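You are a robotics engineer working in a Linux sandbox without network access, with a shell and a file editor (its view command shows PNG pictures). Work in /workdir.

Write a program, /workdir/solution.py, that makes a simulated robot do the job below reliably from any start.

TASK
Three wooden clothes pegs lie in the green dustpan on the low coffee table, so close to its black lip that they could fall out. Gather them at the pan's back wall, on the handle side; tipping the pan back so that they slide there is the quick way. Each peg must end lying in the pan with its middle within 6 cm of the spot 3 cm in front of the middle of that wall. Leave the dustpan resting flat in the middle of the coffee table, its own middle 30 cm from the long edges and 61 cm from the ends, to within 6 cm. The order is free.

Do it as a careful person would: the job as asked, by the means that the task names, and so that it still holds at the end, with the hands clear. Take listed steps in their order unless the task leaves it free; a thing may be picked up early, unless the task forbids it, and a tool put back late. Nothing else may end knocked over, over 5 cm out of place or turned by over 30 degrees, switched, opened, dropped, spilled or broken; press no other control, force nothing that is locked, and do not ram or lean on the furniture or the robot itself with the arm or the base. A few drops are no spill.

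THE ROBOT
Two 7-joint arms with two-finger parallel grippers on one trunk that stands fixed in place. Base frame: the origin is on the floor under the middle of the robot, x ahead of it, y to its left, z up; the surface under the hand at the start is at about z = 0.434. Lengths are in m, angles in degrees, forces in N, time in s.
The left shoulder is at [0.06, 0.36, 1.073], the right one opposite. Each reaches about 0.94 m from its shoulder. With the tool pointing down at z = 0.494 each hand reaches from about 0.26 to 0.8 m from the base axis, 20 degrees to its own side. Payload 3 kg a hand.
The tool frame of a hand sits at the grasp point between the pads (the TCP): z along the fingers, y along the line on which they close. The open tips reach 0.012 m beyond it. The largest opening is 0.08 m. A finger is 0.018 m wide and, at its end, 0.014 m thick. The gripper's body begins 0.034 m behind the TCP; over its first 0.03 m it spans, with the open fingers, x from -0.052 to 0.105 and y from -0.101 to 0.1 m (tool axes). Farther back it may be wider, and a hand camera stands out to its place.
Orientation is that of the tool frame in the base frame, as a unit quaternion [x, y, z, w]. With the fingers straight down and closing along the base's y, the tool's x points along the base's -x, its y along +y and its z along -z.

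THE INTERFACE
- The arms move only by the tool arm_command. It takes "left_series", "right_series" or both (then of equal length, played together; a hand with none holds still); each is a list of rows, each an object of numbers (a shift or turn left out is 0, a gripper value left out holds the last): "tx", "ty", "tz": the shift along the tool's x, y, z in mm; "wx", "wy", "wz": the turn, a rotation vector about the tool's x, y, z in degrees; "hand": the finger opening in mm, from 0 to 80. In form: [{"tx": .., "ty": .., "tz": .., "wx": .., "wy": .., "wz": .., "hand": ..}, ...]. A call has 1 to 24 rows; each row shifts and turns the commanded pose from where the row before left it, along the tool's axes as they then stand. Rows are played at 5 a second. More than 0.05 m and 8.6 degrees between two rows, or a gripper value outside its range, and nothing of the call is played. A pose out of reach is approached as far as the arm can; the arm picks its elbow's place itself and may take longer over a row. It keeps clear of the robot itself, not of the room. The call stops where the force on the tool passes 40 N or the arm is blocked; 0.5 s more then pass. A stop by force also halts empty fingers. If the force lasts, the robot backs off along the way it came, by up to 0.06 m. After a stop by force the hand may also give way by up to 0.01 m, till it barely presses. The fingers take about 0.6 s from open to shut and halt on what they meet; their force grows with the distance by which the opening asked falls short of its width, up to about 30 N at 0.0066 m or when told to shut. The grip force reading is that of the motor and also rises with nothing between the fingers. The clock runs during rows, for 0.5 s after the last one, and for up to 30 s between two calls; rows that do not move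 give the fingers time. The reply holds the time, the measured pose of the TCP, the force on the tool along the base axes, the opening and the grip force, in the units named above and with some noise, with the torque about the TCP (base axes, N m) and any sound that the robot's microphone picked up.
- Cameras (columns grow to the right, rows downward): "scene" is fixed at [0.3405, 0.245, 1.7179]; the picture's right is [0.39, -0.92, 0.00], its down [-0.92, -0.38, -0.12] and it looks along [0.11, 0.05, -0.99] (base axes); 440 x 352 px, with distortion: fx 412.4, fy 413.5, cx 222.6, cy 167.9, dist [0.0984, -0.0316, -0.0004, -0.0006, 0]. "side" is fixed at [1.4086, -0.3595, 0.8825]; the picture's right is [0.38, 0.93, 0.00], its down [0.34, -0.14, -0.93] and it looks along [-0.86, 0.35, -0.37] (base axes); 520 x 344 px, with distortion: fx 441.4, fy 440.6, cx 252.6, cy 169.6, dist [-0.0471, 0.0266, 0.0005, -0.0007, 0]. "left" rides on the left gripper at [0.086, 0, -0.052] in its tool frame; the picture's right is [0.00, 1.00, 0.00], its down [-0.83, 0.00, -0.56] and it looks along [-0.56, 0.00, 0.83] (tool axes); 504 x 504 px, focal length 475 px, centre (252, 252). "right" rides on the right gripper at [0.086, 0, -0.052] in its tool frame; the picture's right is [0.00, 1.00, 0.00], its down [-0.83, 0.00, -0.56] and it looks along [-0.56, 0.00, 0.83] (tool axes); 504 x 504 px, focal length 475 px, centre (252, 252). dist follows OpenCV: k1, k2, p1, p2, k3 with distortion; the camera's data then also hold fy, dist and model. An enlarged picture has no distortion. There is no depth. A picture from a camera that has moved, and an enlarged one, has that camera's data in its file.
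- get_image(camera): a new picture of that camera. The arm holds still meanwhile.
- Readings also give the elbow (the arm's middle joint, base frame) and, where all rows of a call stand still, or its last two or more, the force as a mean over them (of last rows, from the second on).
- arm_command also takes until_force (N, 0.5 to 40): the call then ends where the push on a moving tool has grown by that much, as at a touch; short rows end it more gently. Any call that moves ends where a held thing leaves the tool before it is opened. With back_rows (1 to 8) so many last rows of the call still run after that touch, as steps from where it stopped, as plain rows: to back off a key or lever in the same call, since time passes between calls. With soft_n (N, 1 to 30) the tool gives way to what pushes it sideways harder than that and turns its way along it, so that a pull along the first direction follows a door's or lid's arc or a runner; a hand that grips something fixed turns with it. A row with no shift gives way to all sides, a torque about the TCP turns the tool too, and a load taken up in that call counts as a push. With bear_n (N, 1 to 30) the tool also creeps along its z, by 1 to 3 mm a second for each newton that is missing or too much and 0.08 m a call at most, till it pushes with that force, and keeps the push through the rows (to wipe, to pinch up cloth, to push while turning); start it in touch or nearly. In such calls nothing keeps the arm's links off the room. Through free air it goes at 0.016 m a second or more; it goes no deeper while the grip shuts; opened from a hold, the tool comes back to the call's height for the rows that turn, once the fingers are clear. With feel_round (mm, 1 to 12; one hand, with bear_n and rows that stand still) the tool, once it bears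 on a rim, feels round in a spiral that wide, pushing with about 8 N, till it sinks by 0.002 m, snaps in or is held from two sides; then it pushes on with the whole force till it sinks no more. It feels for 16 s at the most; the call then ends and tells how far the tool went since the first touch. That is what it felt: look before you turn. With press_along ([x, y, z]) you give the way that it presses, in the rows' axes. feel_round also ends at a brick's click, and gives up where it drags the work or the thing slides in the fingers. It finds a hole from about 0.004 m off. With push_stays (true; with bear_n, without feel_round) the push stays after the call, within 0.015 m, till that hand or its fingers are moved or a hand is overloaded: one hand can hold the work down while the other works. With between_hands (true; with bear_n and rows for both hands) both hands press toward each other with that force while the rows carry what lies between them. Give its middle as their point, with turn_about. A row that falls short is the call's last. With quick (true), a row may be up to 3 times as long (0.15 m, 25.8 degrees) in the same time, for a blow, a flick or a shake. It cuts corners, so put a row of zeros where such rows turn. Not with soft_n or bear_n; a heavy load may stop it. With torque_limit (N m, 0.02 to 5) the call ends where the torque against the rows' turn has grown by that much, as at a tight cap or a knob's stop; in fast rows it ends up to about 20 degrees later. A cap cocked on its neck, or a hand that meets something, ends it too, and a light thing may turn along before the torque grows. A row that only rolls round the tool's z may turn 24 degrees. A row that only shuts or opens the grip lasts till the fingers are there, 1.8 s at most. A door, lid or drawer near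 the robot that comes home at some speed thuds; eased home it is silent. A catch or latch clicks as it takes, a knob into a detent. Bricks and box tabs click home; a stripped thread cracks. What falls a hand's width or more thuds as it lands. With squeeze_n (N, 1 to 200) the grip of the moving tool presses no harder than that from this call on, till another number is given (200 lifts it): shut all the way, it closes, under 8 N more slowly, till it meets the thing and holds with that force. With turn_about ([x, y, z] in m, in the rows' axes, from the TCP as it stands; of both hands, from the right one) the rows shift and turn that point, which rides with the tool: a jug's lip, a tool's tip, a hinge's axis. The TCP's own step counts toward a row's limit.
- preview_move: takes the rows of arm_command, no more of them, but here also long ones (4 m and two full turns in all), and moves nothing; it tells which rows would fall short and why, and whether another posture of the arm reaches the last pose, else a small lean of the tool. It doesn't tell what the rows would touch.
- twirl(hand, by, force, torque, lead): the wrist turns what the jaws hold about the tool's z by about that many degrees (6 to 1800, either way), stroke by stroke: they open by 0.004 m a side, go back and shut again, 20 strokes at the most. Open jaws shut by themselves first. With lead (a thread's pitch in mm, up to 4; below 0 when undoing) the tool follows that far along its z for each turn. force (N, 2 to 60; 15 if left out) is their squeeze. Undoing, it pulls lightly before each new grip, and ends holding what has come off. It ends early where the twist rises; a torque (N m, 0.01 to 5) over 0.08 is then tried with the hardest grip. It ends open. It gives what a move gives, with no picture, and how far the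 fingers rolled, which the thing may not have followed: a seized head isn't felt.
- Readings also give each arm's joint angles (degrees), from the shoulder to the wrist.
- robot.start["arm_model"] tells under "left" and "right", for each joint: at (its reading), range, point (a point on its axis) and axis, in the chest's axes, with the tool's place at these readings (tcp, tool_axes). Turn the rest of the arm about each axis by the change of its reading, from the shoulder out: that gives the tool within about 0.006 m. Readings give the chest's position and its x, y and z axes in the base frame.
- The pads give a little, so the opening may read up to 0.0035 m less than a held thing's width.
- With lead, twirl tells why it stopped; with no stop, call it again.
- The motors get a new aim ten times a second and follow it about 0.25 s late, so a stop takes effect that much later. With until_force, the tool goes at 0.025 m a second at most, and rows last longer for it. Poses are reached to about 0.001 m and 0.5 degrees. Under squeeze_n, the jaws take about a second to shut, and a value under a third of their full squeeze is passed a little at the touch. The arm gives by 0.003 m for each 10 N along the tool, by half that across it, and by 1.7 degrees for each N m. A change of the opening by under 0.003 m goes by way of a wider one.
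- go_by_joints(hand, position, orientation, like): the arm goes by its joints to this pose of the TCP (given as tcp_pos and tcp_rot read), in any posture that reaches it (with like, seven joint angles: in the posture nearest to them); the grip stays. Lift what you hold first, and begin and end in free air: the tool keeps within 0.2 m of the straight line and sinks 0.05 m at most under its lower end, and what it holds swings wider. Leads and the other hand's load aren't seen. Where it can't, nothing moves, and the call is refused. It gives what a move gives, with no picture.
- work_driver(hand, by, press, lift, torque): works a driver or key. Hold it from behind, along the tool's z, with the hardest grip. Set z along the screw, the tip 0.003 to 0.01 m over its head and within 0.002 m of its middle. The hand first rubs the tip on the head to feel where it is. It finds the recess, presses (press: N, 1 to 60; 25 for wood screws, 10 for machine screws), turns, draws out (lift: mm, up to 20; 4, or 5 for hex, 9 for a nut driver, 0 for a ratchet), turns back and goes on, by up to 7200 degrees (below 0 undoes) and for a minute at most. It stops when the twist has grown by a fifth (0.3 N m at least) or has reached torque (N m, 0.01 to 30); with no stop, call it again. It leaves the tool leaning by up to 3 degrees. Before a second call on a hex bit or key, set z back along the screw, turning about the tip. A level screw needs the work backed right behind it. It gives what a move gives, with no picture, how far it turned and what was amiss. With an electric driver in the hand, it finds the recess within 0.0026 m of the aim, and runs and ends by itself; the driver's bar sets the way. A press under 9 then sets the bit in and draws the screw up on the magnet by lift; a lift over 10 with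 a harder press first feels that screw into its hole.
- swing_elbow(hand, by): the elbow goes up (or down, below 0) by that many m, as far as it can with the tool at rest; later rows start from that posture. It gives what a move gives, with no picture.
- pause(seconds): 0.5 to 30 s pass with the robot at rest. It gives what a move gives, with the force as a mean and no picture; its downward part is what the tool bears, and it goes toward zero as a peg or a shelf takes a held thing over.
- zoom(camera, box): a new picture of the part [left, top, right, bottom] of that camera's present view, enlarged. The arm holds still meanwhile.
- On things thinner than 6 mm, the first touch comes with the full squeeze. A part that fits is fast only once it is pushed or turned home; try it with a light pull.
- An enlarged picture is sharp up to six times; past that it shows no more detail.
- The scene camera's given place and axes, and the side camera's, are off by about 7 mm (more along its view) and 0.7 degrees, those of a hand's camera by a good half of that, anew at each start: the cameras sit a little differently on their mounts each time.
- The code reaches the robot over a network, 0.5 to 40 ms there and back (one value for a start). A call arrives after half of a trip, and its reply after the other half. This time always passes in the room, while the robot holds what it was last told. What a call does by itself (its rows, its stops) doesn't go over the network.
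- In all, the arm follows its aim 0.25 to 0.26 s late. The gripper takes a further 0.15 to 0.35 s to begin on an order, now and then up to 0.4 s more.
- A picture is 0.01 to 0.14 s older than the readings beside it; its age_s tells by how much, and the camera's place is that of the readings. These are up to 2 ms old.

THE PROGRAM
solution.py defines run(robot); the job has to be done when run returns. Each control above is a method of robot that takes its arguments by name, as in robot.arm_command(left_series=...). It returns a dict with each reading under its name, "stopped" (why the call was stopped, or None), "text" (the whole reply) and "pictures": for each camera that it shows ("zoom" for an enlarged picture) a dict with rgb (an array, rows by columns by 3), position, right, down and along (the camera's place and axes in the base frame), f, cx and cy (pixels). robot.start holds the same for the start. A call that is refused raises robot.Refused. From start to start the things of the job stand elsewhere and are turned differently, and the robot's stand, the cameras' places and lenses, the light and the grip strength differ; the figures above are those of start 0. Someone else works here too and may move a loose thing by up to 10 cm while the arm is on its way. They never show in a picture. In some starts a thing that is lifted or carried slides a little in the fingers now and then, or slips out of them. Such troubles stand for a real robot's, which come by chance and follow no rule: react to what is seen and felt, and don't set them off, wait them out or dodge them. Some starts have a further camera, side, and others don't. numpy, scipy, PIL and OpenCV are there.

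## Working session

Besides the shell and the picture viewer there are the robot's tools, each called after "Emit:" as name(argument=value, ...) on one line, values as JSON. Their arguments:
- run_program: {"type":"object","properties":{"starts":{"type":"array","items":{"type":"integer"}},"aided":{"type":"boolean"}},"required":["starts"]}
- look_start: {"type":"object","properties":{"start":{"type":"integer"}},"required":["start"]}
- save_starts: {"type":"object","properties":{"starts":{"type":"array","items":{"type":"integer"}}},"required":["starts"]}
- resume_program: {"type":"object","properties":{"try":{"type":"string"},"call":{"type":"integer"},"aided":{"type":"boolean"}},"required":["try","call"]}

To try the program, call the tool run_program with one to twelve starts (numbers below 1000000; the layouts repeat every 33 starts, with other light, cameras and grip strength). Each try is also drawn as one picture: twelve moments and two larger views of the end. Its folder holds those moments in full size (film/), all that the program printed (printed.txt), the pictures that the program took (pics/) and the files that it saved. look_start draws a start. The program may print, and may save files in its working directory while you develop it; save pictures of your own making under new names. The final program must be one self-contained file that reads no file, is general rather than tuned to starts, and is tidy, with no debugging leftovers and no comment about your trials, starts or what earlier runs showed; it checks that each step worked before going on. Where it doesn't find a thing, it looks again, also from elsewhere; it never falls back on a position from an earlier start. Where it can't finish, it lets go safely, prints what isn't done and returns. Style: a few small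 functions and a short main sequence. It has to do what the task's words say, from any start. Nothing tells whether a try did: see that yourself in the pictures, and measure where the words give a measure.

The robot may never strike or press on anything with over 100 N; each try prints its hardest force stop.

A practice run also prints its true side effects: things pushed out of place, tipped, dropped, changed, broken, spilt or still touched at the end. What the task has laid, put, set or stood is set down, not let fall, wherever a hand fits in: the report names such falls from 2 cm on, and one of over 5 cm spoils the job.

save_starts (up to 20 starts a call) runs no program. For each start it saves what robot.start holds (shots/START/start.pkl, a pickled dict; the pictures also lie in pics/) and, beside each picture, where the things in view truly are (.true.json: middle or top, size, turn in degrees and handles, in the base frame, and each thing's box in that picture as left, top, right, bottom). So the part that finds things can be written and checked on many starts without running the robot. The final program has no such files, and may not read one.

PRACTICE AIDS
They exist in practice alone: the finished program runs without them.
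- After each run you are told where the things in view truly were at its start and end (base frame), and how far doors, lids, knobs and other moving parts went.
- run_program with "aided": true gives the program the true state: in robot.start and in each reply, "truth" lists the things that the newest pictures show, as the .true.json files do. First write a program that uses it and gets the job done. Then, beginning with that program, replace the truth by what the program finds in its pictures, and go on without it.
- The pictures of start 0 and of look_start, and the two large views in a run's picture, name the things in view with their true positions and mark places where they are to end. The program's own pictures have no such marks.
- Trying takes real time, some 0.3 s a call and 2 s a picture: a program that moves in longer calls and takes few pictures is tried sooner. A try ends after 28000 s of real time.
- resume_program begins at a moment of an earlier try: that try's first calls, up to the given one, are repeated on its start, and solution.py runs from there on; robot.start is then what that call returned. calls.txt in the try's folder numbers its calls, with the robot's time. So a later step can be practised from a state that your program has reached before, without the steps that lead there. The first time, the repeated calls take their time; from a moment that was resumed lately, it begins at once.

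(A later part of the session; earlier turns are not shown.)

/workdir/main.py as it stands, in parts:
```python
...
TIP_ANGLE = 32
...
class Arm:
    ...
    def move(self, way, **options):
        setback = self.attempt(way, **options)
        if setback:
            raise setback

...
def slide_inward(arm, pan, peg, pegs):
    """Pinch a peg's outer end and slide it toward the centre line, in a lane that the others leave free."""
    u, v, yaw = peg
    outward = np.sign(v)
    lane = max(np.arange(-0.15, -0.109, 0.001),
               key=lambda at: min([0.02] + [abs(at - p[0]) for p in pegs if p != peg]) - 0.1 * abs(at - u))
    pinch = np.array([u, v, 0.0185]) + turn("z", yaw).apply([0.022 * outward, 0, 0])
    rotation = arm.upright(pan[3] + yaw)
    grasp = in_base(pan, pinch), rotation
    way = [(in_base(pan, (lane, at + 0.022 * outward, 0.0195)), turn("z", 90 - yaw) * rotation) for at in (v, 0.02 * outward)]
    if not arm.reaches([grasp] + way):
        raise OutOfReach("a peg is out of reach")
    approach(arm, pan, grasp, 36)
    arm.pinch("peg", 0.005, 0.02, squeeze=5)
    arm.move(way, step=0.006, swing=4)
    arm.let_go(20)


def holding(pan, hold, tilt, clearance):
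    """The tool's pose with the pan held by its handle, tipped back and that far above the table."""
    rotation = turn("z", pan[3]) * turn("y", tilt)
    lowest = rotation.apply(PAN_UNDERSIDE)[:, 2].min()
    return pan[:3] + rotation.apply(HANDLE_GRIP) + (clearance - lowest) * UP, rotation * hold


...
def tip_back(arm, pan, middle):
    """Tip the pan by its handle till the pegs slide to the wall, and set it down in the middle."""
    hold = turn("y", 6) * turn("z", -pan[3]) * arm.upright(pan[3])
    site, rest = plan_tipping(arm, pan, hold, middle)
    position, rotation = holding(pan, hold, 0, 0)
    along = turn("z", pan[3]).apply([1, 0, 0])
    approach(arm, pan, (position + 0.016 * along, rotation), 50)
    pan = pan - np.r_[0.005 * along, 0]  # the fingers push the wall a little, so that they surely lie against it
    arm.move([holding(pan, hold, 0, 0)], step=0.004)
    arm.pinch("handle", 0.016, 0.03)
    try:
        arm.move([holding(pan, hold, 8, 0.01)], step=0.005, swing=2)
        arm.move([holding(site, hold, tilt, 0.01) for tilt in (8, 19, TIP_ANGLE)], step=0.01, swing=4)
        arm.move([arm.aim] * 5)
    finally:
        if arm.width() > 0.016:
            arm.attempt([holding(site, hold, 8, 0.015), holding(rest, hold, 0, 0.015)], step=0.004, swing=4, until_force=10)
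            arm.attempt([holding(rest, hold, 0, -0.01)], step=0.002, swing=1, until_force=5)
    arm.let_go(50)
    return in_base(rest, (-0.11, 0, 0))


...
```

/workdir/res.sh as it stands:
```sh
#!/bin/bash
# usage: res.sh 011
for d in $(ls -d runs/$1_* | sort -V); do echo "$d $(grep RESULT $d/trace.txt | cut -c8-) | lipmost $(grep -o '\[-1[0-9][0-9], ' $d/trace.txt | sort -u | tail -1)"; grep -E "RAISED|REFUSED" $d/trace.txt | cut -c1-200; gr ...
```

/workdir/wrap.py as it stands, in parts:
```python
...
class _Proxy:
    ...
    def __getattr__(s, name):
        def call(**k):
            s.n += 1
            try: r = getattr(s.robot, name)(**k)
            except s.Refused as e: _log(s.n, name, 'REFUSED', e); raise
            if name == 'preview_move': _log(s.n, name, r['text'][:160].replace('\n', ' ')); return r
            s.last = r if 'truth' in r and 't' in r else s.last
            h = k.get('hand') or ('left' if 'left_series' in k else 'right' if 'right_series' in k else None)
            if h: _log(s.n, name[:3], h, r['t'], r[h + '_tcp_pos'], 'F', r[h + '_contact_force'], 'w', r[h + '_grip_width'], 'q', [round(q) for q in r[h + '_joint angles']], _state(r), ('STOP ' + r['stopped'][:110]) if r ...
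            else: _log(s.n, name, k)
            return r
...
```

```bash
cd /workdir; ./res.sh 011; grep -v -E "refine|get_image" runs/011_start46/trace.txt | sed -n '48,100p' | cut -c1-260; grep -v -E "refine|get_image" runs/011_start40/trace.txt | tail -32 | cut -c1-240
```

```text
runs/011_start33 t 118.7 calls 67 pan off 15 tilt 0 yaw 0.0 pegs [30, 15, 32] table [0.498, 0.191, 0.434] | lipmost [-144, 
runs/011_start34 t 120.7 calls 68 pan off 8 tilt 0 yaw 0.0 pegs [26, 10, 33] table [0.448, 0.141, 0.434] | lipmost [-150, 
runs/011_start35 t 123.8 calls 68 pan off 9 tilt 0 yaw 45.0 pegs [38, 8, 32] table [0.429, 0.134, 0.434] | lipmost [-151, 
runs/011_start36 t 119.3 calls 67 pan off 12 tilt 0 yaw 0.0 pegs [28, 11, 34] table [0.448, 0.091, 0.434] | lipmost [-146, 
runs/011_start37 t 125.5 calls 68 pan off 21 tilt 0 yaw 0.0 pegs [41, 4, 28] table [0.448, 0.191, 0.434] | lipmost [-145, 
runs/011_start40 t 147.4 calls 81 pan off 8 tilt 0 yaw 45.0 pegs [36, 45, 34] table [0.429, 0.204, 0.434] | lipmost [-147, 
runs/011_start43 t 147.1 calls 81 pan off 4 tilt 0 yaw 45.0 pegs [36, 1, 25] table [0.429, 0.204, 0.434] | lipmost [-145, 
runs/011_start46 t 170.2 calls 98 pan off 6 tilt 0 yaw 151.0 pegs [30, 14, 32] table [0.452, -0.141, 0.434] | lipmost [-144, 
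    tip_back RAISED a move fell short
72 go_by_joints REFUSED it found no way there; nothing moved
    inspect RAISED it found no way there; nothing moved
runs/011_start56 t 124.1 calls 70 pan off 8 tilt 0 yaw 150.0 pegs [43, 4, 20] table [0.452, -0.141, 0.434] | lipmost [-145, 
runs/011_start57 t 127.5 calls 68 pan off 17 tilt 0 yaw 0.0 pegs [27, 15, 32] table [0.448, 0.091, 0.434] | lipmost [-157, 
runs/011_start61 t 126.4 calls 70 pan off 14 tilt 0 yaw 150.0 pegs [29, 8, 36] table [0.452, -0.141, 0.434] | lipmost [-145, 
runs/011_start64 t 122.3 calls 68 pan off 11 tilt 0 yaw 0.0 pegs [29, 11, 33] table [0.448, 0.191, 0.434] | lipmost [-145, 
    find_pegs -> [((-0.1119999999999999), (0.020000000000000115), 90), ((-0.14599999999999994), (0.010000000000000106), 90), ((-0.12599999999999992), (-0.021999999999999922), 90)] 1.2
    inspect -> (array([  0.4098,  -0.1408,   0.434 , 180.3653]), [((-0.1119999999999999), (0.020000000000000115), 90), ((-0.14599999999999994), (0.010000000000000106), 90), ((-0.12599999999999992), (-0.021999999999999922), 90)]) 1.4
50 preview_move right hand would fall short: row 5, 6, 7 (row 5: joint 2, 5 at its end (1 is at the shoulder); short by 0.012 m and 7.0 degrees; another posture of the arm reac
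51 preview_move right hand would fall short: row 5, 6, 7 (row 5: the arm would meet the robot's body; short by 0.025 m and 12.0 degrees; another posture of the arm reaches the 
52 preview_move right hand would fall short: row 5, 6, 7 (row 5: joint 2, 5 at its end (1 is at the shoulder); short by 0.011 m and 6.0 degrees; another posture of the arm reac
53 preview_move every row is in reach
    plan_tipping -> (array([  0.4165,  -0.1153,   0.434 , 150.3653]), array([  0.4165,  -0.1153,   0.434 , 150.3653])) 0.0
54 arm right 94.4 [0.3771, -0.1416, 0.5477] F [-0.3, 0.3, -0.4] w 0.0202 q [38, 64, 0, 134, 10, -23, 29] pan [0.411, -0.141, 0.434] -180.0 tilt 0 [[-126, -23, 9, 90], [-144, 9, 9, 90], [-111, 18, 9, 90]] 
55 arm right 96.2 [0.3773, -0.1417, 0.5478] F [0.2, -0.1, 0.2] w 0.0501 q [38, 64, 0, 134, 10, -23, 29] pan [0.411, -0.141, 0.434] -180.0 tilt 0 [[-126, -23, 9, 90], [-144, 9, 9, 90], [-111, 18, 9, 90]] 
57 arm right 100.7 [0.3779, -0.1414, 0.4674] F [-0.2, 0.0, 0.3] w 0.0501 q [38, 78, 0, 120, 10, -24, 29] pan [0.411, -0.141, 0.434] -180.0 tilt 0 [[-126, -23, 9, 90], [-144, 9, 9, 90], [-111, 18, 9, 90]] 
58 arm right 102.4 [0.3991, -0.1419, 0.4675] F [-0.2, -0.6, 0.6] w 0.0501 q [37, 78, 0, 118, 9, -21, 28] pan [0.415, -0.141, 0.434] -180.0 tilt 0 [[-125, -23, 9, 91], [-144, 8, 9, 90], [-111, 18, 9, 91]] 
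59 arm right 104.4 [0.3993, -0.1415, 0.4674] F [0.7, -0.6, 0.0] w 0.0222 q [37, 78, 0, 118, 9, -21, 28] pan [0.416, -0.141, 0.434] -180.0 tilt 0 [[-125, -23, 9, 91], [-144, 8, 9, 90], [-110, 18, 9, 91]] 
60 arm right 105.9 [0.3944, -0.1408, 0.4748] F [0.9, 0.5, -2.9] w 0.0221 q [43, 80, -2, 120, 14, -30, 30] pan [0.416, -0.14, 0.444] -180.0 tilt 8 [[-125, -23, 9, 90], [-144, 9, 9, 90], [-109, 19, 9, 91]] 
61 arm right 108.8 [0.394, -0.1018, 0.4713] F [-0.7, 0.3, -3.1] w 0.0221 q [75, 85, -13, 109, 53, -15, 51] pan [0.417, -0.115, 0.445] 151.0 tilt 19 [[-103, -24, 9, 91], [-124, 7, 9, 91], [-86, 18, 9, 91]] 
62 arm right 110.5 [0.4024, -0.1077, 0.4835] F [0.3, 0.4, -2.5] w 0.0221 q [44, 75, 2, 114, 35, -13, 40] pan [0.417, -0.116, 0.45] 150.0 tilt 0 [[-16, -25, 8, 94], [-103, 8, 9, 93], [-3, 17, 8, 90]] 
63 arm right 113.2 [0.403, -0.1072, 0.4675] F [-0.5, 2.2, -0.5] w 0.0221 q [44, 78, 2, 112, 34, -14, 40] pan [0.417, -0.116, 0.434] 150.0 tilt 0 [[-16, -26, 8, 94], [-103, 7, 9, 93], [-4, 17, 8, 90]] STOP stopped in row 11 (right hand): the force on the tool c
    tip_back RAISED a move fell short
64 arm right 114.7 [0.4032, -0.107, 0.4676] F [-0.4, -0.7, 1.0] w 0.0418 q [44, 78, 2, 112, 34, -13, 40] pan [0.418, -0.115, 0.434] 150.0 tilt 0 [[-16, -25, 8, 94], [-103, 7, 9, 93], [-4, 17, 8, 90]] 
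65 arm right 117.0 [0.3887, -0.0991, 0.6267] F [0.1, -0.4, -0.5] w 0.0418 q [50, 49, -1, 136, 40, -8, 40] pan [0.418, -0.115, 0.434] 150.0 tilt 0 [[-16, -25, 8, 94], [-103, 7, 9, 93], [-4, 17, 8, 90]] 
66 go_ right 120.3 [0.5019, -0.3609, 1.0991] F [-0.1, -0.1, -0.7] w 0.0418 q [4, 3, -4, 109, 0, 102, 0] pan [0.418, -0.115, 0.434] 150.0 tilt 0 [[-16, -25, 8, 94], [-103, 7, 9, 93], [-4, 17, 8, 90]] 
    find_table -> (array([ 0.4575, -0.14  ,  0.434 ]), 88) 3.5
    find_green_patch -> array([ 0.4832, -0.1454,  0.454 ]) 0.0
70 go_ left 126.4 [0.5248, -0.1456, 0.763] F [-0.6, 0.0, 0.2] w 0.0497 q [34, 69, 13, 54, 10, 84, 38] pan [0.418, -0.115, 0.434] 150.0 tilt 0 [[-16, -25, 8, 94], [-103, 7, 9, 93], [-4, 17, 8, 90]] 
72 go_by_joints REFUSED it found no way there; nothing moved
    inspect RAISED it found no way there; nothing moved
73 go_ left 129.3 [0.5017, 0.3605, 1.0987] F [-0.3, -0.2, 0.0] w 0.0497 q [2, 2, -2, 109, 0, 102, 0] pan [0.418, -0.115, 0.434] 150.0 tilt 0 [[-16, -25, 8, 94], [-103, 7, 9, 93], [-4, 17, 8, 90]] 
    find_table -> (array([ 0.46 , -0.14 ,  0.434]), 88) 3.5
    find_green_patch -> array([ 0.4838, -0.1446,  0.454 ]) 0.0
77 go_ right 134.6 [0.5261, -0.1441, 0.7632] F [-0.2, 0.4, 0.1] w 0.0418 q [16, 41, 5, 106, 9, 66, 15] pan [0.418, -0.115, 0.434] 150.0 tilt 0 [[-16, -25, 8, 94], [-103, 7, 9, 93], [-4, 17, 8, 90]] 
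79 go_ right 136.6 [0.5124, -0.124, 0.7631] F [0.9, -0.3, 0.8] w 0.0418 q [45, 36, -10, 118, -27, 51, -32] pan [0.418, -0.115, 0.434] 150.0 tilt 0 [[-16, -25, 8, 94], [-103, 7, 9, 93], [-4, 17, 8, 90]] 
    find_pegs -> [((-0.1039999999999999), (0.010000000000000106), 95), ((-0.01799999999999982), (-0.023999999999999924), 95), ((-0.005999999999999811), (0.018000000000000113), 90)] 0.7
    inspect -> (array([  0.4175,  -0.1143,   0.434 , 150.5156]), [((-0.1039999999999999), (0.010000000000000106), 95), ((-0.01799999999999982), (-0.023999999999999924), 95), ((-0.005999999999999811), (0.018000000000000113), 90)]) 1.0
81 preview_move every row is in reach
    plan_tipping -> (array([  0.4165,  -0.1154,   0.434 , 150.5156]), array([  0.4165,  -0.1154,   0.434 , 150.5156])) 0.0
82 arm right 141.2 [0.3899, -0.0985, 0.5491] F [-0.3, -0.2, -0.2] w 0.0418 q [47, 63, -1, 127, 25, -13, 52] pan [0.418, -0.115, 0.434] 150.0 tilt 0 [[-16, -25, 8, 94], [-103, 7, 9, 93], [-4, 17, 8, 90]] 
83 arm right 142.7 [0.3899, -0.0985, 0.5491] F [-0.6, -0.9, -0.7] w 0.0499 q [47, 63, -1, 127, 25, -13, 52] pan [0.418, -0.115, 0.434] 150.0 tilt 0 [[-16, -25, 8, 94], [-103, 7, 9, 93], [-4, 17, 8, 90]] 
85 arm right 147.3 [0.391, -0.099, 0.4677] F [-0.1, 0.2, 0.0] w 0.0499 q [46, 78, 0, 114, 24, -14, 52] pan [0.418, -0.115, 0.434] 150.0 tilt 0 [[-16, -25, 8, 94], [-103, 7, 9, 93], [-4, 17, 8, 90]] 
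86 arm right 149.0 [0.4086, -0.1099, 0.467] F [-0.6, 0.5, -0.5] w 0.0499 q [44, 78, -1, 113, 22, -13, 51] pan [0.423, -0.118, 0.434] 151.0 tilt 0 [[-16, -26, 8, 93], [-102, 9, 9, 93], [-3, 17, 8, 90]] 
87 arm right 150.7 [0.4085, -0.1098, 0.4669] F [0.1, -0.1, 0.3] w 0.0218 q [44, 78, -1, 113, 22, -13, 51] pan [0.423, -0.118, 0.434] 151.0 tilt 0 [[-16, -26, 8, 93], [-102, 7, 9, 93], [-3, 17, 8, 90]] 
88 arm right 152.2 [0.4045, -0.107, 0.4748] F [-0.5, -0.1, -2.6] w 0.0218 q [55, 79, -6, 114, 30, -16, 55] pan [0.423, -0.117, 0.444] 150.0 tilt 8 [[-15, -25, 9, 94], [-102, 7, 9, 94], [-3, 18, 9, 90]] 
89 arm right 155.2 [0.3896, -0.1014, 0.4959] F [0.7, 0.0, -2.8] w 0.0218 q [75, 91, -7, 91, 104, -31, 0] pan [0.417, -0.117, 0.476] 151.0 tilt 32 [[-16, -26, 9, 89], [-26, 13, 9, 78], [-3, 17, 9, 90]] 
90 arm right 156.7 [0.3896, -0.1011, 0.4958] F [0.5, 0.9, -2.9] w 0.0218 q [75, 91, -7, 91, 104, -30, 0] pan [0.417, -0.116, 0.476] 151.0 tilt 32 [[-16, -26, 9, 89], [-27, 14, 9, 78], [-3, 18, 8, 90]] 
91 arm right 159.0 [0.4024, -0.1075, 0.4827] F [0.4, 0.0, -3.1] w 0.0218 q [78, 82, -22, 105, 106, 17, -2] pan [0.417, -0.116, 0.449] 151.0 tilt 0 [[-16, -26, 9, 89], [-26, 13, 9, 76], [-3, 17, 9, 89]] 
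92 arm right 161.7 [0.4042, -0.1076, 0.4672] F [0.0, 0.2, -2.3] w 0.0218 q [78, 85, -22, 102, 106, 16, -2] pan [0.418, -0.116, 0.434] 151.0 tilt 0 [[-16, -26, 8, 89], [-27, 13, 8, 76], [-3, 16, 8, 89]] STOP stopped in row 11 (right hand): the force on the tool
93 arm right 163.5 [0.4028, -0.1074, 0.4673] F [-0.5, -1.1, 0.0] w 0.0497 q [78, 85, -22, 102, 106, 16, -2] pan [0.418, -0.116, 0.434] 151.0 tilt 0 [[-16, -26, 8, 89], [-26, 13, 8, 76], [-3, 17, 8, 90]] 
94 arm right 165.6 [0.3884, -0.0996, 0.6254] F [-0.7, -0.5, -0.6] w 0.0497 q [84, 58, -27, 128, 95, 16, 3] pan [0.418, -0.116, 0.434] 151.0 tilt 0 [[-16, -26, 8, 89], [-26, 13, 8, 76], [-3, 17, 8, 90]] 
    tip_back -> array([ 0.5122, -0.1695,  0.434 ]) 0.1
95 go_ right 168.3 [0.5548, -0.1698, 0.7635] F [-0.1, -0.2, -0.7] w 0.0497 q [17, 43, 0, 101, 10, 69, 11] pan [0.418, -0.116, 0.434] 151.0 tilt 0 [[-16, -26, 8, 89], [-26, 13, 8, 76], [-3, 17, 8, 90]] 
97 go_ right 170.2 [0.5108, -0.125, 0.7623] F [0.0, 0.5, 0.7] w 0.0497 q [45, 36, -10, 118, -28, 51, -32] pan [0.418, -0.116, 0.434] 151.0 tilt 0 [[-16, -26, 8, 89], [-26, 13, 8, 76], [-3, 17, 8, 90]] 
    find_pegs -> [((-0.02599999999999983), (0.01600000000000011), 75), ((-0.003999999999999809), (0.018000000000000113), 90), ((-0.01799999999999982), (-0.023999999999999924), 90)] 2.1
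    inspect -> (array([  0.4156,  -0.1149,   0.434 , 150.9141]), [((-0.02599999999999983), (0.01600000000000011), 75), ((-0.003999999999999809), (0.018000000000000113), 90), ((-0.01799999999999982), (-0.023999999999999924), 90)]) 2.6
RESULT t 170.2 calls 98 pan off 6 tilt 0 yaw 151.0 pegs [30, 14, 32] table [0.452, -0.141, 0.434]
52 arm left 95.0 [0.4115, 0.0934, 0.5332] F [1.1, 0.5, -0.1] w 0.0203 q [37, 65, -1, 122, -10, -7, 1] pan [0.455, 0.237, 0.434] 45.0 tilt 0 [[-132, -51, 9, 88], [-144, 8, 9, 90], [-113, 18, 9, 90]] 
53 arm left 96.7 [0.4112, 0.0936, 0.5332] F [-0.4, 0.1, 0.0] w 0.0362 q [37, 65, -1, 122, -10, -7, 1] pan [0.455, 0.237, 0.434] 45.0 tilt 0 [[-132, -51, 9, 88], [-144, 8, 9, 90], [-113, 18, 9, 90]] 
55 arm left 101.3 [0.4108, 0.0924, 0.4519] F [-0.4, 0.1, 0.0] w 0.0362 q [37, 79, -1, 109, -9, -8, 1] pan [0.455, 0.237, 0.434] 45.0 tilt 0 [[-132, -51, 9, 88], [-144, 8, 9, 90], [-113, 18, 9, 90]] 
56 arm left 105.7 [0.4108, 0.0925, 0.452] F [-0.1, -0.1, 0.4] w 0.0118 q [37, 79, -1, 109, -9, -8, 1] pan [0.455, 0.237, 0.434] 45.0 tilt 0 [[-133, -52, 9, 90], [-146, 8, 9, 87], [-113, 18, 9, 90]] 
57 arm left 107.4 [0.3939, 0.1161, 0.4531] F [-0.2, -0.5, -1.2] w 0.0118 q [37, 79, -2, 113, -9, -12, 0] pan [0.455, 0.237, 0.434] 45.0 tilt 0 [[-129, -22, 10, 90], [-146, 8, 9, 87], [-113, 18, 9, 90]] 
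58 arm left 109.0 [0.3944, 0.1161, 0.4534] F [-0.1, 0.4, -0.5] w 0.0199 q [37, 79, -2, 113, -9, -12, 0] pan [0.455, 0.237, 0.434] 45.0 tilt 0 [[-128, -23, 9, 90], [-146, 8, 9, 87], [-113, 18, 9, 90]] 
59 arm left 111.3 [0.392, 0.1165, 0.6138] F [-0.3, 0.0, 0.2] w 0.0199 q [36, 50, -2, 138, -10, -8, 0] pan [0.455, 0.237, 0.434] 45.0 tilt 0 [[-128, -23, 9, 90], [-146, 8, 9, 87], [-113, 18, 9, 90]] 
    slide_inward -> None 0.1
60 go_ left 113.5 [0.4192, 0.1597, 0.7628] F [-0.5, -0.7, 0.2] w 0.0199 q [25, 29, -1, 130, 17, 54, 11] pan [0.455, 0.237, 0.434] 45.0 tilt 0 [[-128, -23, 9, 90], [-146, 8, 9, 87], [-113, 18, 9, 90]] 
62 go_ left 115.5 [0.3752, 0.118, 0.7628] F [-0.5, -0.1, 0.4] w 0.0199 q [54, 26, -8, 137, -27, 46, -21] pan [0.455, 0.237, 0.434] 45.0 tilt 0 [[-128, -23, 9, 90], [-146, 8, 9, 87], [-113, 18, 9, 90]] 
    find_pegs -> [((-0.11399999999999991), (0.020000000000000115), 90), ((-0.12999999999999992), (-0.021999999999999922), 90), ((-0.14799999999999994), (0.010000000000000106), 90)] 0.8
    inspect -> (array([ 0.4546,  0.2374,  0.434 , 45.2368]), [((-0.11399999999999991), (0.020000000000000115), 90), ((-0.12999999999999992), (-0.021999999999999922), 90), ((-0.14799999999999994), (0.010000000000000106), 90)]) 1.2
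64 preview_move every row is in reach
    plan_tipping -> (array([ 0.4552,  0.2372,  0.434 , 45.2368]), array([ 0.4552,  0.2372,  0.434 , 45.2368])) 0.0
65 arm left 120.7 [0.4776, 0.2606, 0.5474] F [-0.4, -0.3, 0.0] w 0.0199 q [9, 62, 7, 123, 31, -3, 27] pan [0.455, 0.237, 0.434] 45.0 tilt 0 [[-128, -23, 9, 90], [-146, 8, 9, 87], [-113, 18, 9, 90]] 
66 arm left 122.9 [0.4771, 0.2612, 0.5473] F [-0.5, -0.3, 0.4] w 0.0501 q [9, 62, 7, 123, 31, -2, 27] pan [0.455, 0.237, 0.434] 45.0 tilt 0 [[-128, -23, 9, 90], [-146, 8, 9, 87], [-113, 18, 9, 90]] 
68 arm left 127.7 [0.478, 0.2601, 0.468] F [0.8, -1.0, -0.6] w 0.0501 q [9, 76, 7, 111, 29, -4, 27] pan [0.455, 0.237, 0.434] 45.0 tilt 0 [[-128, -23, 9, 90], [-146, 8, 9, 87], [-113, 18, 9, 90]] 
69 arm left 129.6 [0.4626, 0.2449, 0.4673] F [0.0, 0.8, 0.6] w 0.0501 q [10, 76, 8, 112, 30, -6, 28] pan [0.452, 0.233, 0.434] 45.0 tilt 0 [[-128, -23, 9, 91], [-146, 8, 9, 88], [-113, 18, 9, 91]] 
70 arm left 131.6 [0.4626, 0.2454, 0.4673] F [0.2, 0.3, 0.1] w 0.022 q [10, 76, 8, 112, 30, -6, 28] pan [0.452, 0.234, 0.434] 45.0 tilt 0 [[-128, -23, 9, 91], [-146, 7, 9, 88], [-113, 18, 9, 91]] 
71 arm left 133.1 [0.4655, 0.2496, 0.4751] F [0.7, -0.1, -2.1] w 0.022 q [4, 74, 10, 112, 28, 3, 25] pan [0.451, 0.235, 0.444] 45.0 tilt 8 [[-129, -23, 9, 91], [-147, 8, 10, 88], [-113, 18, 9, 90]] 
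72 arm left 135.2 [0.4765, 0.2582, 0.4952] F [0.1, -0.4, -3.1] w 0.0219 q [-7, 74, 11, 102, 26, 35, 19] pan [0.459, 0.241, 0.438] 45.0 tilt 0 [[-57, -23, 8, 100], [-75, 5, 9, 96], [-4, 21, 8, 90]] 
73 arm left 136.8 [0.4767, 0.2586, 0.495] F [-0.8, 0.1, -1.4] w 0.0219 q [-7, 74, 11, 102, 26, 35, 19] pan [0.459, 0.241, 0.438] 45.0 tilt 0 [[-57, -23, 8, 100], [-75, 5, 8, 96], [-3, 22, 8, 90]] 
74 arm left 138.4 [0.4746, 0.2569, 0.4907] F [0.8, -0.5, -1.3] w 0.0219 q [-3, 72, 11, 108, 27, 20, 20] pan [0.458, 0.24, 0.434] 45.0 tilt 0 [[-57, -23, 9, 101], [-75, 5, 9, 97], [-4, 21, 8, 90]] STOP stopped in row 5 (left hand): the force
75 arm left 139.4 [0.4744, 0.2569, 0.4906] F [-1.0, 0.1, -0.6] w 0.0219 q [-2, 72, 11, 109, 28, 18, 20] pan [0.458, 0.24, 0.434] 45.0 tilt 0 [[-57, -23, 9, 101], [-75, 5, 9, 97], [-4, 22, 8, 90]] STOP stopped in row 3 (left hand): the force
76 arm left 141.2 [0.4744, 0.2568, 0.4906] F [-0.3, 0.4, -0.5] w 0.0496 q [-2, 72, 10, 109, 28, 18, 21] pan [0.458, 0.24, 0.434] 45.0 tilt 0 [[-57, -23, 9, 101], [-75, 5, 9, 97], [-4, 22, 8, 90]] 
77 arm left 143.7 [0.5211, 0.3067, 0.6355] F [0.1, -0.4, -0.5] w 0.0496 q [-4, 49, 7, 120, 25, 31, 22] pan [0.458, 0.24, 0.434] 45.0 tilt 0 [[-57, -23, 9, 101], [-75, 5, 9, 97], [-4, 22, 8, 90]] 
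    tip_back -> array([0.3777, 0.1591, 0.434 ]) 0.1
78 go_ left 145.4 [0.42, 0.1591, 0.7628] F [-1.0, -0.2, 0.4] w 0.0496 q [26, 29, -1, 129, 17, 55, 10] pan [0.458, 0.24, 0.434] 45.0 tilt 0 [[-57, -23, 9, 101], [-75, 5, 9, 97], [-4, 22, 8, 90]] 
80 go_ left 147.4 [0.3789, 0.1203, 0.763] F [-0.1, -0.9, 0.0] w 0.0496 q [54, 26, -9, 137, -28, 46, -21] pan [0.458, 0.24, 0.434] 45.0 tilt 0 [[-57, -23, 9, 101], [-75, 5, 9, 97], [-4, 22, 8, 90]] 
    find_pegs -> [((-0.005999999999999811), (0.02400000000000012), 90), ((-0.07599999999999987), (0.0060000000000001025), 95), ((-0.05999999999999986), (-0.015999999999999917), 100)] 0.5
    inspect -> (array([ 0.4574,  0.2408,  0.434 , 45.6074]), [((-0.005999999999999811), (0.02400000000000012), 90), ((-0.07599999999999987), (0.0060000000000001025), 95), ((-0.05999999999999986), (-0.015999999999999917), 100)]) 0.8
RESULT t 147.4 calls 81 pan off 8 tilt 0 yaw 45.0 pegs [36, 45, 34] table [0.429, 0.204, 0.434]
```

View /workdir/runs/011_start40/film.png

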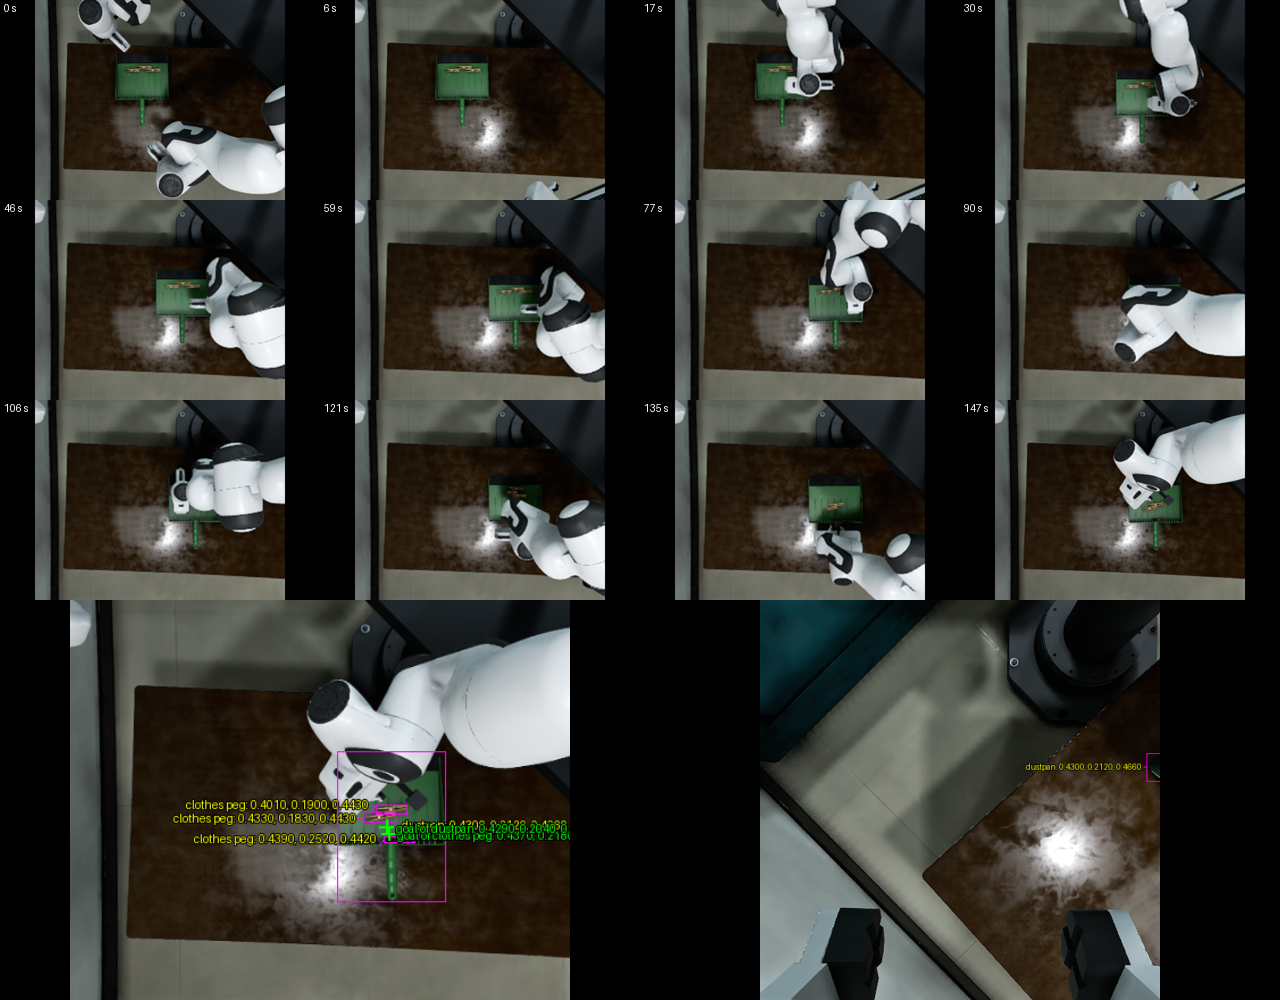

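```bash
cd /workdir && ls runs/011_start40/film; for d in runs/011_*; do echo $d; grep -A6 "plan_tipping" $d/trace.txt >/dev/null; grep -E "tilt [1-9][0-9]" $d/trace.txt | head -1 | cut -c1-230; done; grep -E "^(5[0-9]|4[0-9]|3[0-9]) arm" runs/011_start57/trace.txt | cut -c1-220 | head -14
```

```text
00_0s.png
01_6s.png
02_17s.png
03_30s.png
04_46s.png
05_59s.png
06_77s.png
07_90s.png
08_106s.png
09_121s.png
10_135s.png
11_147s.png
runs/011_start33
58 arm left 104.9 [0.5758, 0.1782, 0.4959] F [0.4, -0.7, -3.4] w 0.0222 q [16, 91, 0, 55, 10, 71, 10] pan [0.544, 0.178, 0.474] 0.0 tilt 31 [[-16, -26, 9, 90], [-26, 14, 8, 74], [-3, 18, 8, 90]] 
runs/011_start34
59 arm left 106.8 [0.5287, 0.1449, 0.4968] F [0.3, 0.4, -2.7] w 0.0218 q [19, 84, 2, 70, 11, 63, 11] pan [0.497, 0.145, 0.477] 0.0 tilt 32 [[-16, -22, 9, 90], [-28, 10, 8, 80], [-3, 19, 8, 90]] 
runs/011_start35
59 arm left 109.4 [0.4783, 0.195, 0.4956] F [1.0, 0.7, -3.3] w 0.0218 q [1, 75, 12, 100, 32, 35, 21] pan [0.456, 0.172, 0.476] 45.0 tilt 32 [[-13, -34, 8, 97], [-27, 8, 9, 72], [-3, 17, 9, 90]] 
runs/011_start36
58 arm left 105.7 [0.5312, 0.0898, 0.4961] F [-0.3, 0.3, -2.1] w 0.0219 q [24, 88, 2, 61, 14, 67, 15] pan [0.5, 0.09, 0.475] 0.0 tilt 31 [[-16, -24, 9, 90], [-27, 11, 9, 72], [-3, 20, 8, 90]] 
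runs/011_start37
59 arm left 111.2 [0.5313, 0.1756, 0.4952] F [-0.7, 0.0, -2.4] w 0.0219 q [16, 83, 2, 73, 9, 61, 10] pan [0.5, 0.175, 0.475] 0.0 tilt 31 [[-3, -31, 8, 90], [-30, -4, 9, 80], [-12, 21, 8, 81]] 
runs/011_start40
runs/011_start43
72 arm left 132.8 [0.4825, 0.2567, 0.4961] F [1.1, -0.6, -3.1] w 0.0216 q [-6, 74, 11, 101, 26, 36, 19] pan [0.46, 0.234, 0.476] 46.0 tilt 32 [[-3, -24, 8, 89], [-30, -1, 9, 77], [-13, 18, 9, 77]] 
runs/011_start46
61 arm right 108.8 [0.394, -0.1018, 0.4713] F [-0.7, 0.3, -3.1] w 0.0221 q [75, 85, -13, 109, 53, -15, 51] pan [0.417, -0.115, 0.445] 151.0 tilt 19 [[-103, -24, 9, 91], [-124, 7, 9, 91], [-86, 18, 9, 91]] 
runs/011_start56
61 arm right 109.0 [0.381, -0.104, 0.4969] F [0.5, 0.4, -2.7] w 0.0218 q [77, 90, -8, 93, 105, -29, 1] pan [0.407, -0.119, 0.474] 150.0 tilt 27 [[-4, -34, 9, 90], [-30, -5, 8, 76], [-13, 11, 8, 76]] 
runs/011_start57
59 arm left 113.5 [0.5371, 0.0889, 0.4965] F [-0.3, -0.1, -2.8] w 0.022 q [24, 90, 2, 57, 14, 69, 15] pan [0.504, 0.089, 0.477] 0.0 tilt 32 [[-15, -23, 9, 90], [-27, 14, 9, 72], [-3, 17, 8, 90]] 
runs/011_start61
61 arm right 111.3 [0.3813, -0.0952, 0.4971] F [-0.3, -0.1, -2.4] w 0.0221 q [74, 89, -6, 93, 102, -30, 1] pan [0.408, -0.111, 0.475] 150.0 tilt 29 [[-15, -25, 9, 91], [-28, 7, 8, 82], [-3, 22, 8, 90]] 
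runs/011_start64
59 arm left 108.2 [0.5312, 0.1937, 0.4962] F [0.8, -0.1, -2.2] w 0.0218 q [14, 82, 2, 74, 8, 60, 8] pan [0.499, 0.194, 0.477] -1.0 tilt 32 [[-15, -25, 9, 90], [-27, 10, 9, 76], [-3, 19, 9, 90]] 
30 arm left 60.6 [0.3717, 0.1652, 0.4524] F [0.3, -0.2, -0.1] w 0.0117 q [38, 80, -10, 117, -29, -20, -26] pan [0.504, 0.088, 0.434] 0.0 tilt 0 [[-131, -49, 9, 88], [-157, 10, 9, 89], [-133, 51, 9, 89]] 
31 arm left 63.1 [0.3911, 0.1299, 0.4543] F [-1.0, -0.2, -0.8] w 0.0117 q [37, 79, -7, 113, -30, -14, -26] pan [0.504, 0.088, 0.434] 0.0 tilt 0 [[-131, -49, 9, 88], [-157, 10, 9, 89], [-113, 16, 11, 90]] 
32 arm left 64.8 [0.3911, 0.1299, 0.4543] F [0.2, -0.4, 0.0] w 0.0199 q [37, 79, -7, 113, -30, -14, -26] pan [0.504, 0.088, 0.434] 0.0 tilt 0 [[-131, -49, 9, 88], [-157, 10, 9, 89], [-113, 16, 9, 90]] 
33 arm left 67.2 [0.3917, 0.1284, 0.6143] F [-0.4, 0.5, 0.6] w 0.0199 q [35, 50, -6, 137, -34, -8, -26] pan [0.504, 0.088, 0.434] 0.0 tilt 0 [[-131, -49, 9, 88], [-157, 10, 9, 89], [-113, 16, 9, 90]] 
39 arm left 74.5 [0.3721, 0.0191, 0.5333] F [0.6, -0.1, -0.4] w 0.0199 q [45, 66, -2, 118, -23, -4, -23] pan [0.504, 0.088, 0.434] 0.0 tilt 0 [[-131, -49, 9, 88], [-157, 10, 9, 89], [-113, 16, 9, 90]] 
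40 arm left 76.0 [0.3721, 0.019, 0.5333] F [0.7, -0.3, 0.0] w 0.0357 q [45, 66, -2, 118, -23, -4, -23] pan [0.504, 0.088, 0.434] 0.0 tilt 0 [[-131, -49, 9, 88], [-157, 10, 9, 89], [-113, 16, 9, 90]] 
42 arm left 80.6 [0.3725, 0.0186, 0.4525] F [-0.3, -0.1, 0.1] w 0.0357 q [45, 80, -2, 104, -22, -4, -23] pan [0.504, 0.088, 0.434] 0.0 tilt 0 [[-131, -49, 9, 88], [-157, 10, 9, 89], [-113, 16, 9, 90]] 
43 arm left 85.4 [0.3724, 0.0187, 0.4523] F [0.8, -0.6, -0.2] w 0.0124 q [45, 80, -2, 104, -22, -4, -23] pan [0.504, 0.088, 0.434] 0.0 tilt 0 [[-132, -49, 9, 90], [-157, 10, 9, 89], [-113, 16, 9, 90]] 
44 arm left 87.1 [0.3713, 0.046, 0.4529] F [0.5, 0.4, -0.2] w 0.0124 q [44, 79, -3, 108, -23, -7, -24] pan [0.504, 0.088, 0.434] 0.0 tilt 0 [[-133, -22, 10, 90], [-157, 10, 9, 89], [-113, 16, 9, 90]] 
45 arm left 89.0 [0.3713, 0.046, 0.4528] F [0.5, -0.1, 1.1] w 0.0203 q [44, 79, -3, 108, -23, -7, -24] pan [0.504, 0.088, 0.434] 0.0 tilt 0 [[-132, -22, 9, 90], [-157, 10, 9, 89], [-113, 16, 9, 90]] 
46 arm left 91.3 [0.3711, 0.0471, 0.6134] F [-0.1, -1.1, -0.1] w 0.0203 q [42, 51, -2, 132, -26, -3, -24] pan [0.504, 0.088, 0.434] 0.0 tilt 0 [[-132, -22, 9, 90], [-157, 10, 9, 89], [-113, 16, 9, 90]] 
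52 arm left 99.7 [0.5357, 0.0888, 0.5495] F [0.7, 1.4, 0.7] w 0.0203 q [33, 66, -2, 102, 18, 18, 15] pan [0.504, 0.088, 0.434] 0.0 tilt 0 [[-132, -22, 9, 90], [-157, 10, 9, 89], [-113, 16, 9, 90]] 
53 arm left 101.4 [0.5359, 0.0886, 0.5492] F [0.2, 0.2, 0.7] w 0.0496 q [33, 66, -2, 102, 18, 18, 15] pan [0.504, 0.088, 0.434] 0.0 tilt 0 [[-132, -22, 9, 90], [-157, 10, 9, 89], [-113, 16, 9, 90]] 
55 arm left 106.0 [0.5366, 0.0873, 0.4674] F [-0.4, -0.5, 0.1] w 0.0496 q [33, 81, -2, 88, 17, 17, 16] pan [0.504, 0.088, 0.434] 0.0 tilt 0 [[-132, -22, 9, 90], [-157, 10, 9, 89], [-113, 16, 9, 90]] 
```

```bash
cd /workdir && python3 - <<'E'
s=open('main.py').read()
def rep(a,b):
    global s
    assert s.count(a)==1,a
    s=s.replace(a,b)
rep('''    pinch = np.array([u, v, 0.0185]) + turn''','''    pinch = np.array([u + np.clip(lane - u, -0.003, 0.003), v, 0.0185]) + turn''')
rep('''        arm.move([holding(site, hold, tilt, 0.01) for tilt in (8, 19, TIP_ANGLE)], step=0.01, swing=4)
''','''        for tilt in (8, 14, 19, 23, 27, TIP_ANGLE):
            arm.move([holding(site, hold, tilt, 0.01)], step=0.01, swing=2)
''')
open('main_dev.py','w').write(s)
s=open('main.py').read()
rep('''    pinch = np.array([u, v, 0.0185]) + turn''','''    pinch = np.array([u + np.clip(lane - u, -0.003, 0.003), v, 0.0185]) + turn''')
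open('main.py','w').write(s)
w=open('wrap.py').read()
w=w.replace("""'w', r[h + '_grip_width'],""","""'T', r[h + '_wrist_torque'], 'w', r[h + '_grip_width'], 'g', r[h + '_gripper_force'],""")
w=w.replace("if 'sound' in l or 'hear' in l]","if 'sound' in l or 'hear' in l or 'short' in l or 'longer' in l]")
open('wrap.py','w').write(w)
E
cat main_dev.py wrap.py > solution.py
```

```text
(no output)
```

Emit:
run_program(starts=[40,46,56,57], aided=true)

```text
start 40: the program ran to its end; ended at 155 s after 86 calls; force stops 0; side effects: none; picture: runs/012_start40/film.png
truly, at the start (base frame, m): clothes peg middle [0.498, -0.139, 0.443], turned 133.0 degrees; dustpan top [0.501, -0.065, 0.439], turned -135.0 degrees; clothes peg middle [0.447, -0.106, 0.443], turned 135.0 degrees; clothes peg middle [0.427, -0.067, 0.443], turned 137.0 degrees; dustpan middle [0.527, -0.038, 0.466], turned -135.0 degrees; coffee table top [0.429, 0.204, 0.434], turned 132.0 degrees
truly, at the end (base frame, m): clothes peg middle [0.467, 0.22, 0.442], turned 135.0 degrees; dustpan top [0.4, 0.182, 0.439], turned -135.0 degrees; clothes peg middle [0.437, 0.211, 0.442], turned 135.0 degrees; clothes peg middle [0.426, 0.245, 0.442], turned 129.0 degrees; dustpan middle [0.427, 0.209, 0.466], turned -135.0 degrees; coffee table top [0.429, 0.204, 0.434], turned 132.0 degrees
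Done: the pegs lie at the back wall and the dustpan rests in the middle of the table.

start 46: the program ran to its end; ended at 134 s after 75 calls; force stops 0; side effects: none; picture: runs/012_start46/film.png
truly, at the start (base frame, m): clothes peg middle [0.615, 0.15, 0.443], turned -92.0 degrees; dustpan top [0.561, 0.1, 0.439], turned 0.0 degrees; clothes peg middle [0.628, 0.091, 0.443], turned -90.0 degrees; clothes peg middle [0.615, 0.05, 0.443], turned -88.0 degrees; dustpan middle [0.523, 0.1, 0.466], turned 0.0 degrees; coffee table top [0.452, -0.141, 0.434], turned -93.0 degrees
truly, at the end (base frame, m): clothes peg middle [0.43, -0.098, 0.442], turned -120.0 degrees; dustpan top [0.483, -0.154, 0.439], turned -30.0 degrees; clothes peg middle [0.449, -0.125, 0.442], turned -133.0 degrees; clothes peg middle [0.415, -0.143, 0.442], turned -133.0 degrees; dustpan middle [0.45, -0.135, 0.466], turned -30.0 degrees; coffee table top [0.452, -0.141, 0.434], turned -93.0 degrees
Done: the pegs lie at the back wall and the dustpan rests in the middle of the table.

start 56: the program ran to its end; ended at 130 s after 75 calls; force stops 0; side effects: none; picture: runs/012_start56/film.png
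truly, at the start (base frame, m): clothes peg middle [0.587, 0.15, 0.443], turned -92.0 degrees; dustpan top [0.533, 0.1, 0.439], turned 0.0 degrees; clothes peg middle [0.6, 0.091, 0.443], turned -90.0 degrees; clothes peg middle [0.587, 0.05, 0.443], turned -88.0 degrees; dustpan middle [0.495, 0.1, 0.466], turned 0.0 degrees; coffee table top [0.452, -0.141, 0.434], turned -93.0 degrees
truly, at the end (base frame, m): clothes peg middle [0.438, -0.093, 0.442], turned -107.0 degrees; dustpan top [0.476, -0.158, 0.439], turned -30.0 degrees; clothes peg middle [0.429, -0.139, 0.442], turned -141.0 degrees; clothes peg middle [0.404, -0.135, 0.442], turned -120.0 degrees; dustpan middle [0.443, -0.139, 0.466], turned -30.0 degrees; coffee table top [0.452, -0.141, 0.434], turned -93.0 degrees
Done: the pegs lie at the back wall and the dustpan rests in the middle of the table.

start 57: the program ran to its end; ended at 132 s after 73 calls; force stops 0; side effects: none; picture: runs/012_start57/film.png
truly, at the start (base frame, m): clothes peg middle [0.446, -0.35, 0.443], turned 88.0 degrees; dustpan top [0.5, -0.3, 0.439], turned 180.0 degrees; clothes peg middle [0.433, -0.291, 0.443], turned 90.0 degrees; clothes peg middle [0.446, -0.25, 0.443], turned 92.0 degrees; dustpan middle [0.538, -0.3, 0.466], turned 180.0 degrees; coffee table top [0.448, 0.091, 0.434], turned 87.0 degrees
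truly, at the end (base frame, m): clothes peg middle [0.492, 0.053, 0.442], turned 104.0 degrees; dustpan top [0.427, 0.088, 0.439], turned 180.0 degrees; clothes peg middle [0.476, 0.097, 0.442], turned 67.0 degrees; clothes peg middle [0.501, 0.104, 0.442], turned 89.0 degrees; dustpan middle [0.465, 0.088, 0.466], turned 180.0 degrees; coffee table top [0.448, 0.091, 0.434], turned 87.0 degrees
Done: the pegs lie at the back wall and the dustpan rests in the middle of the table.
```

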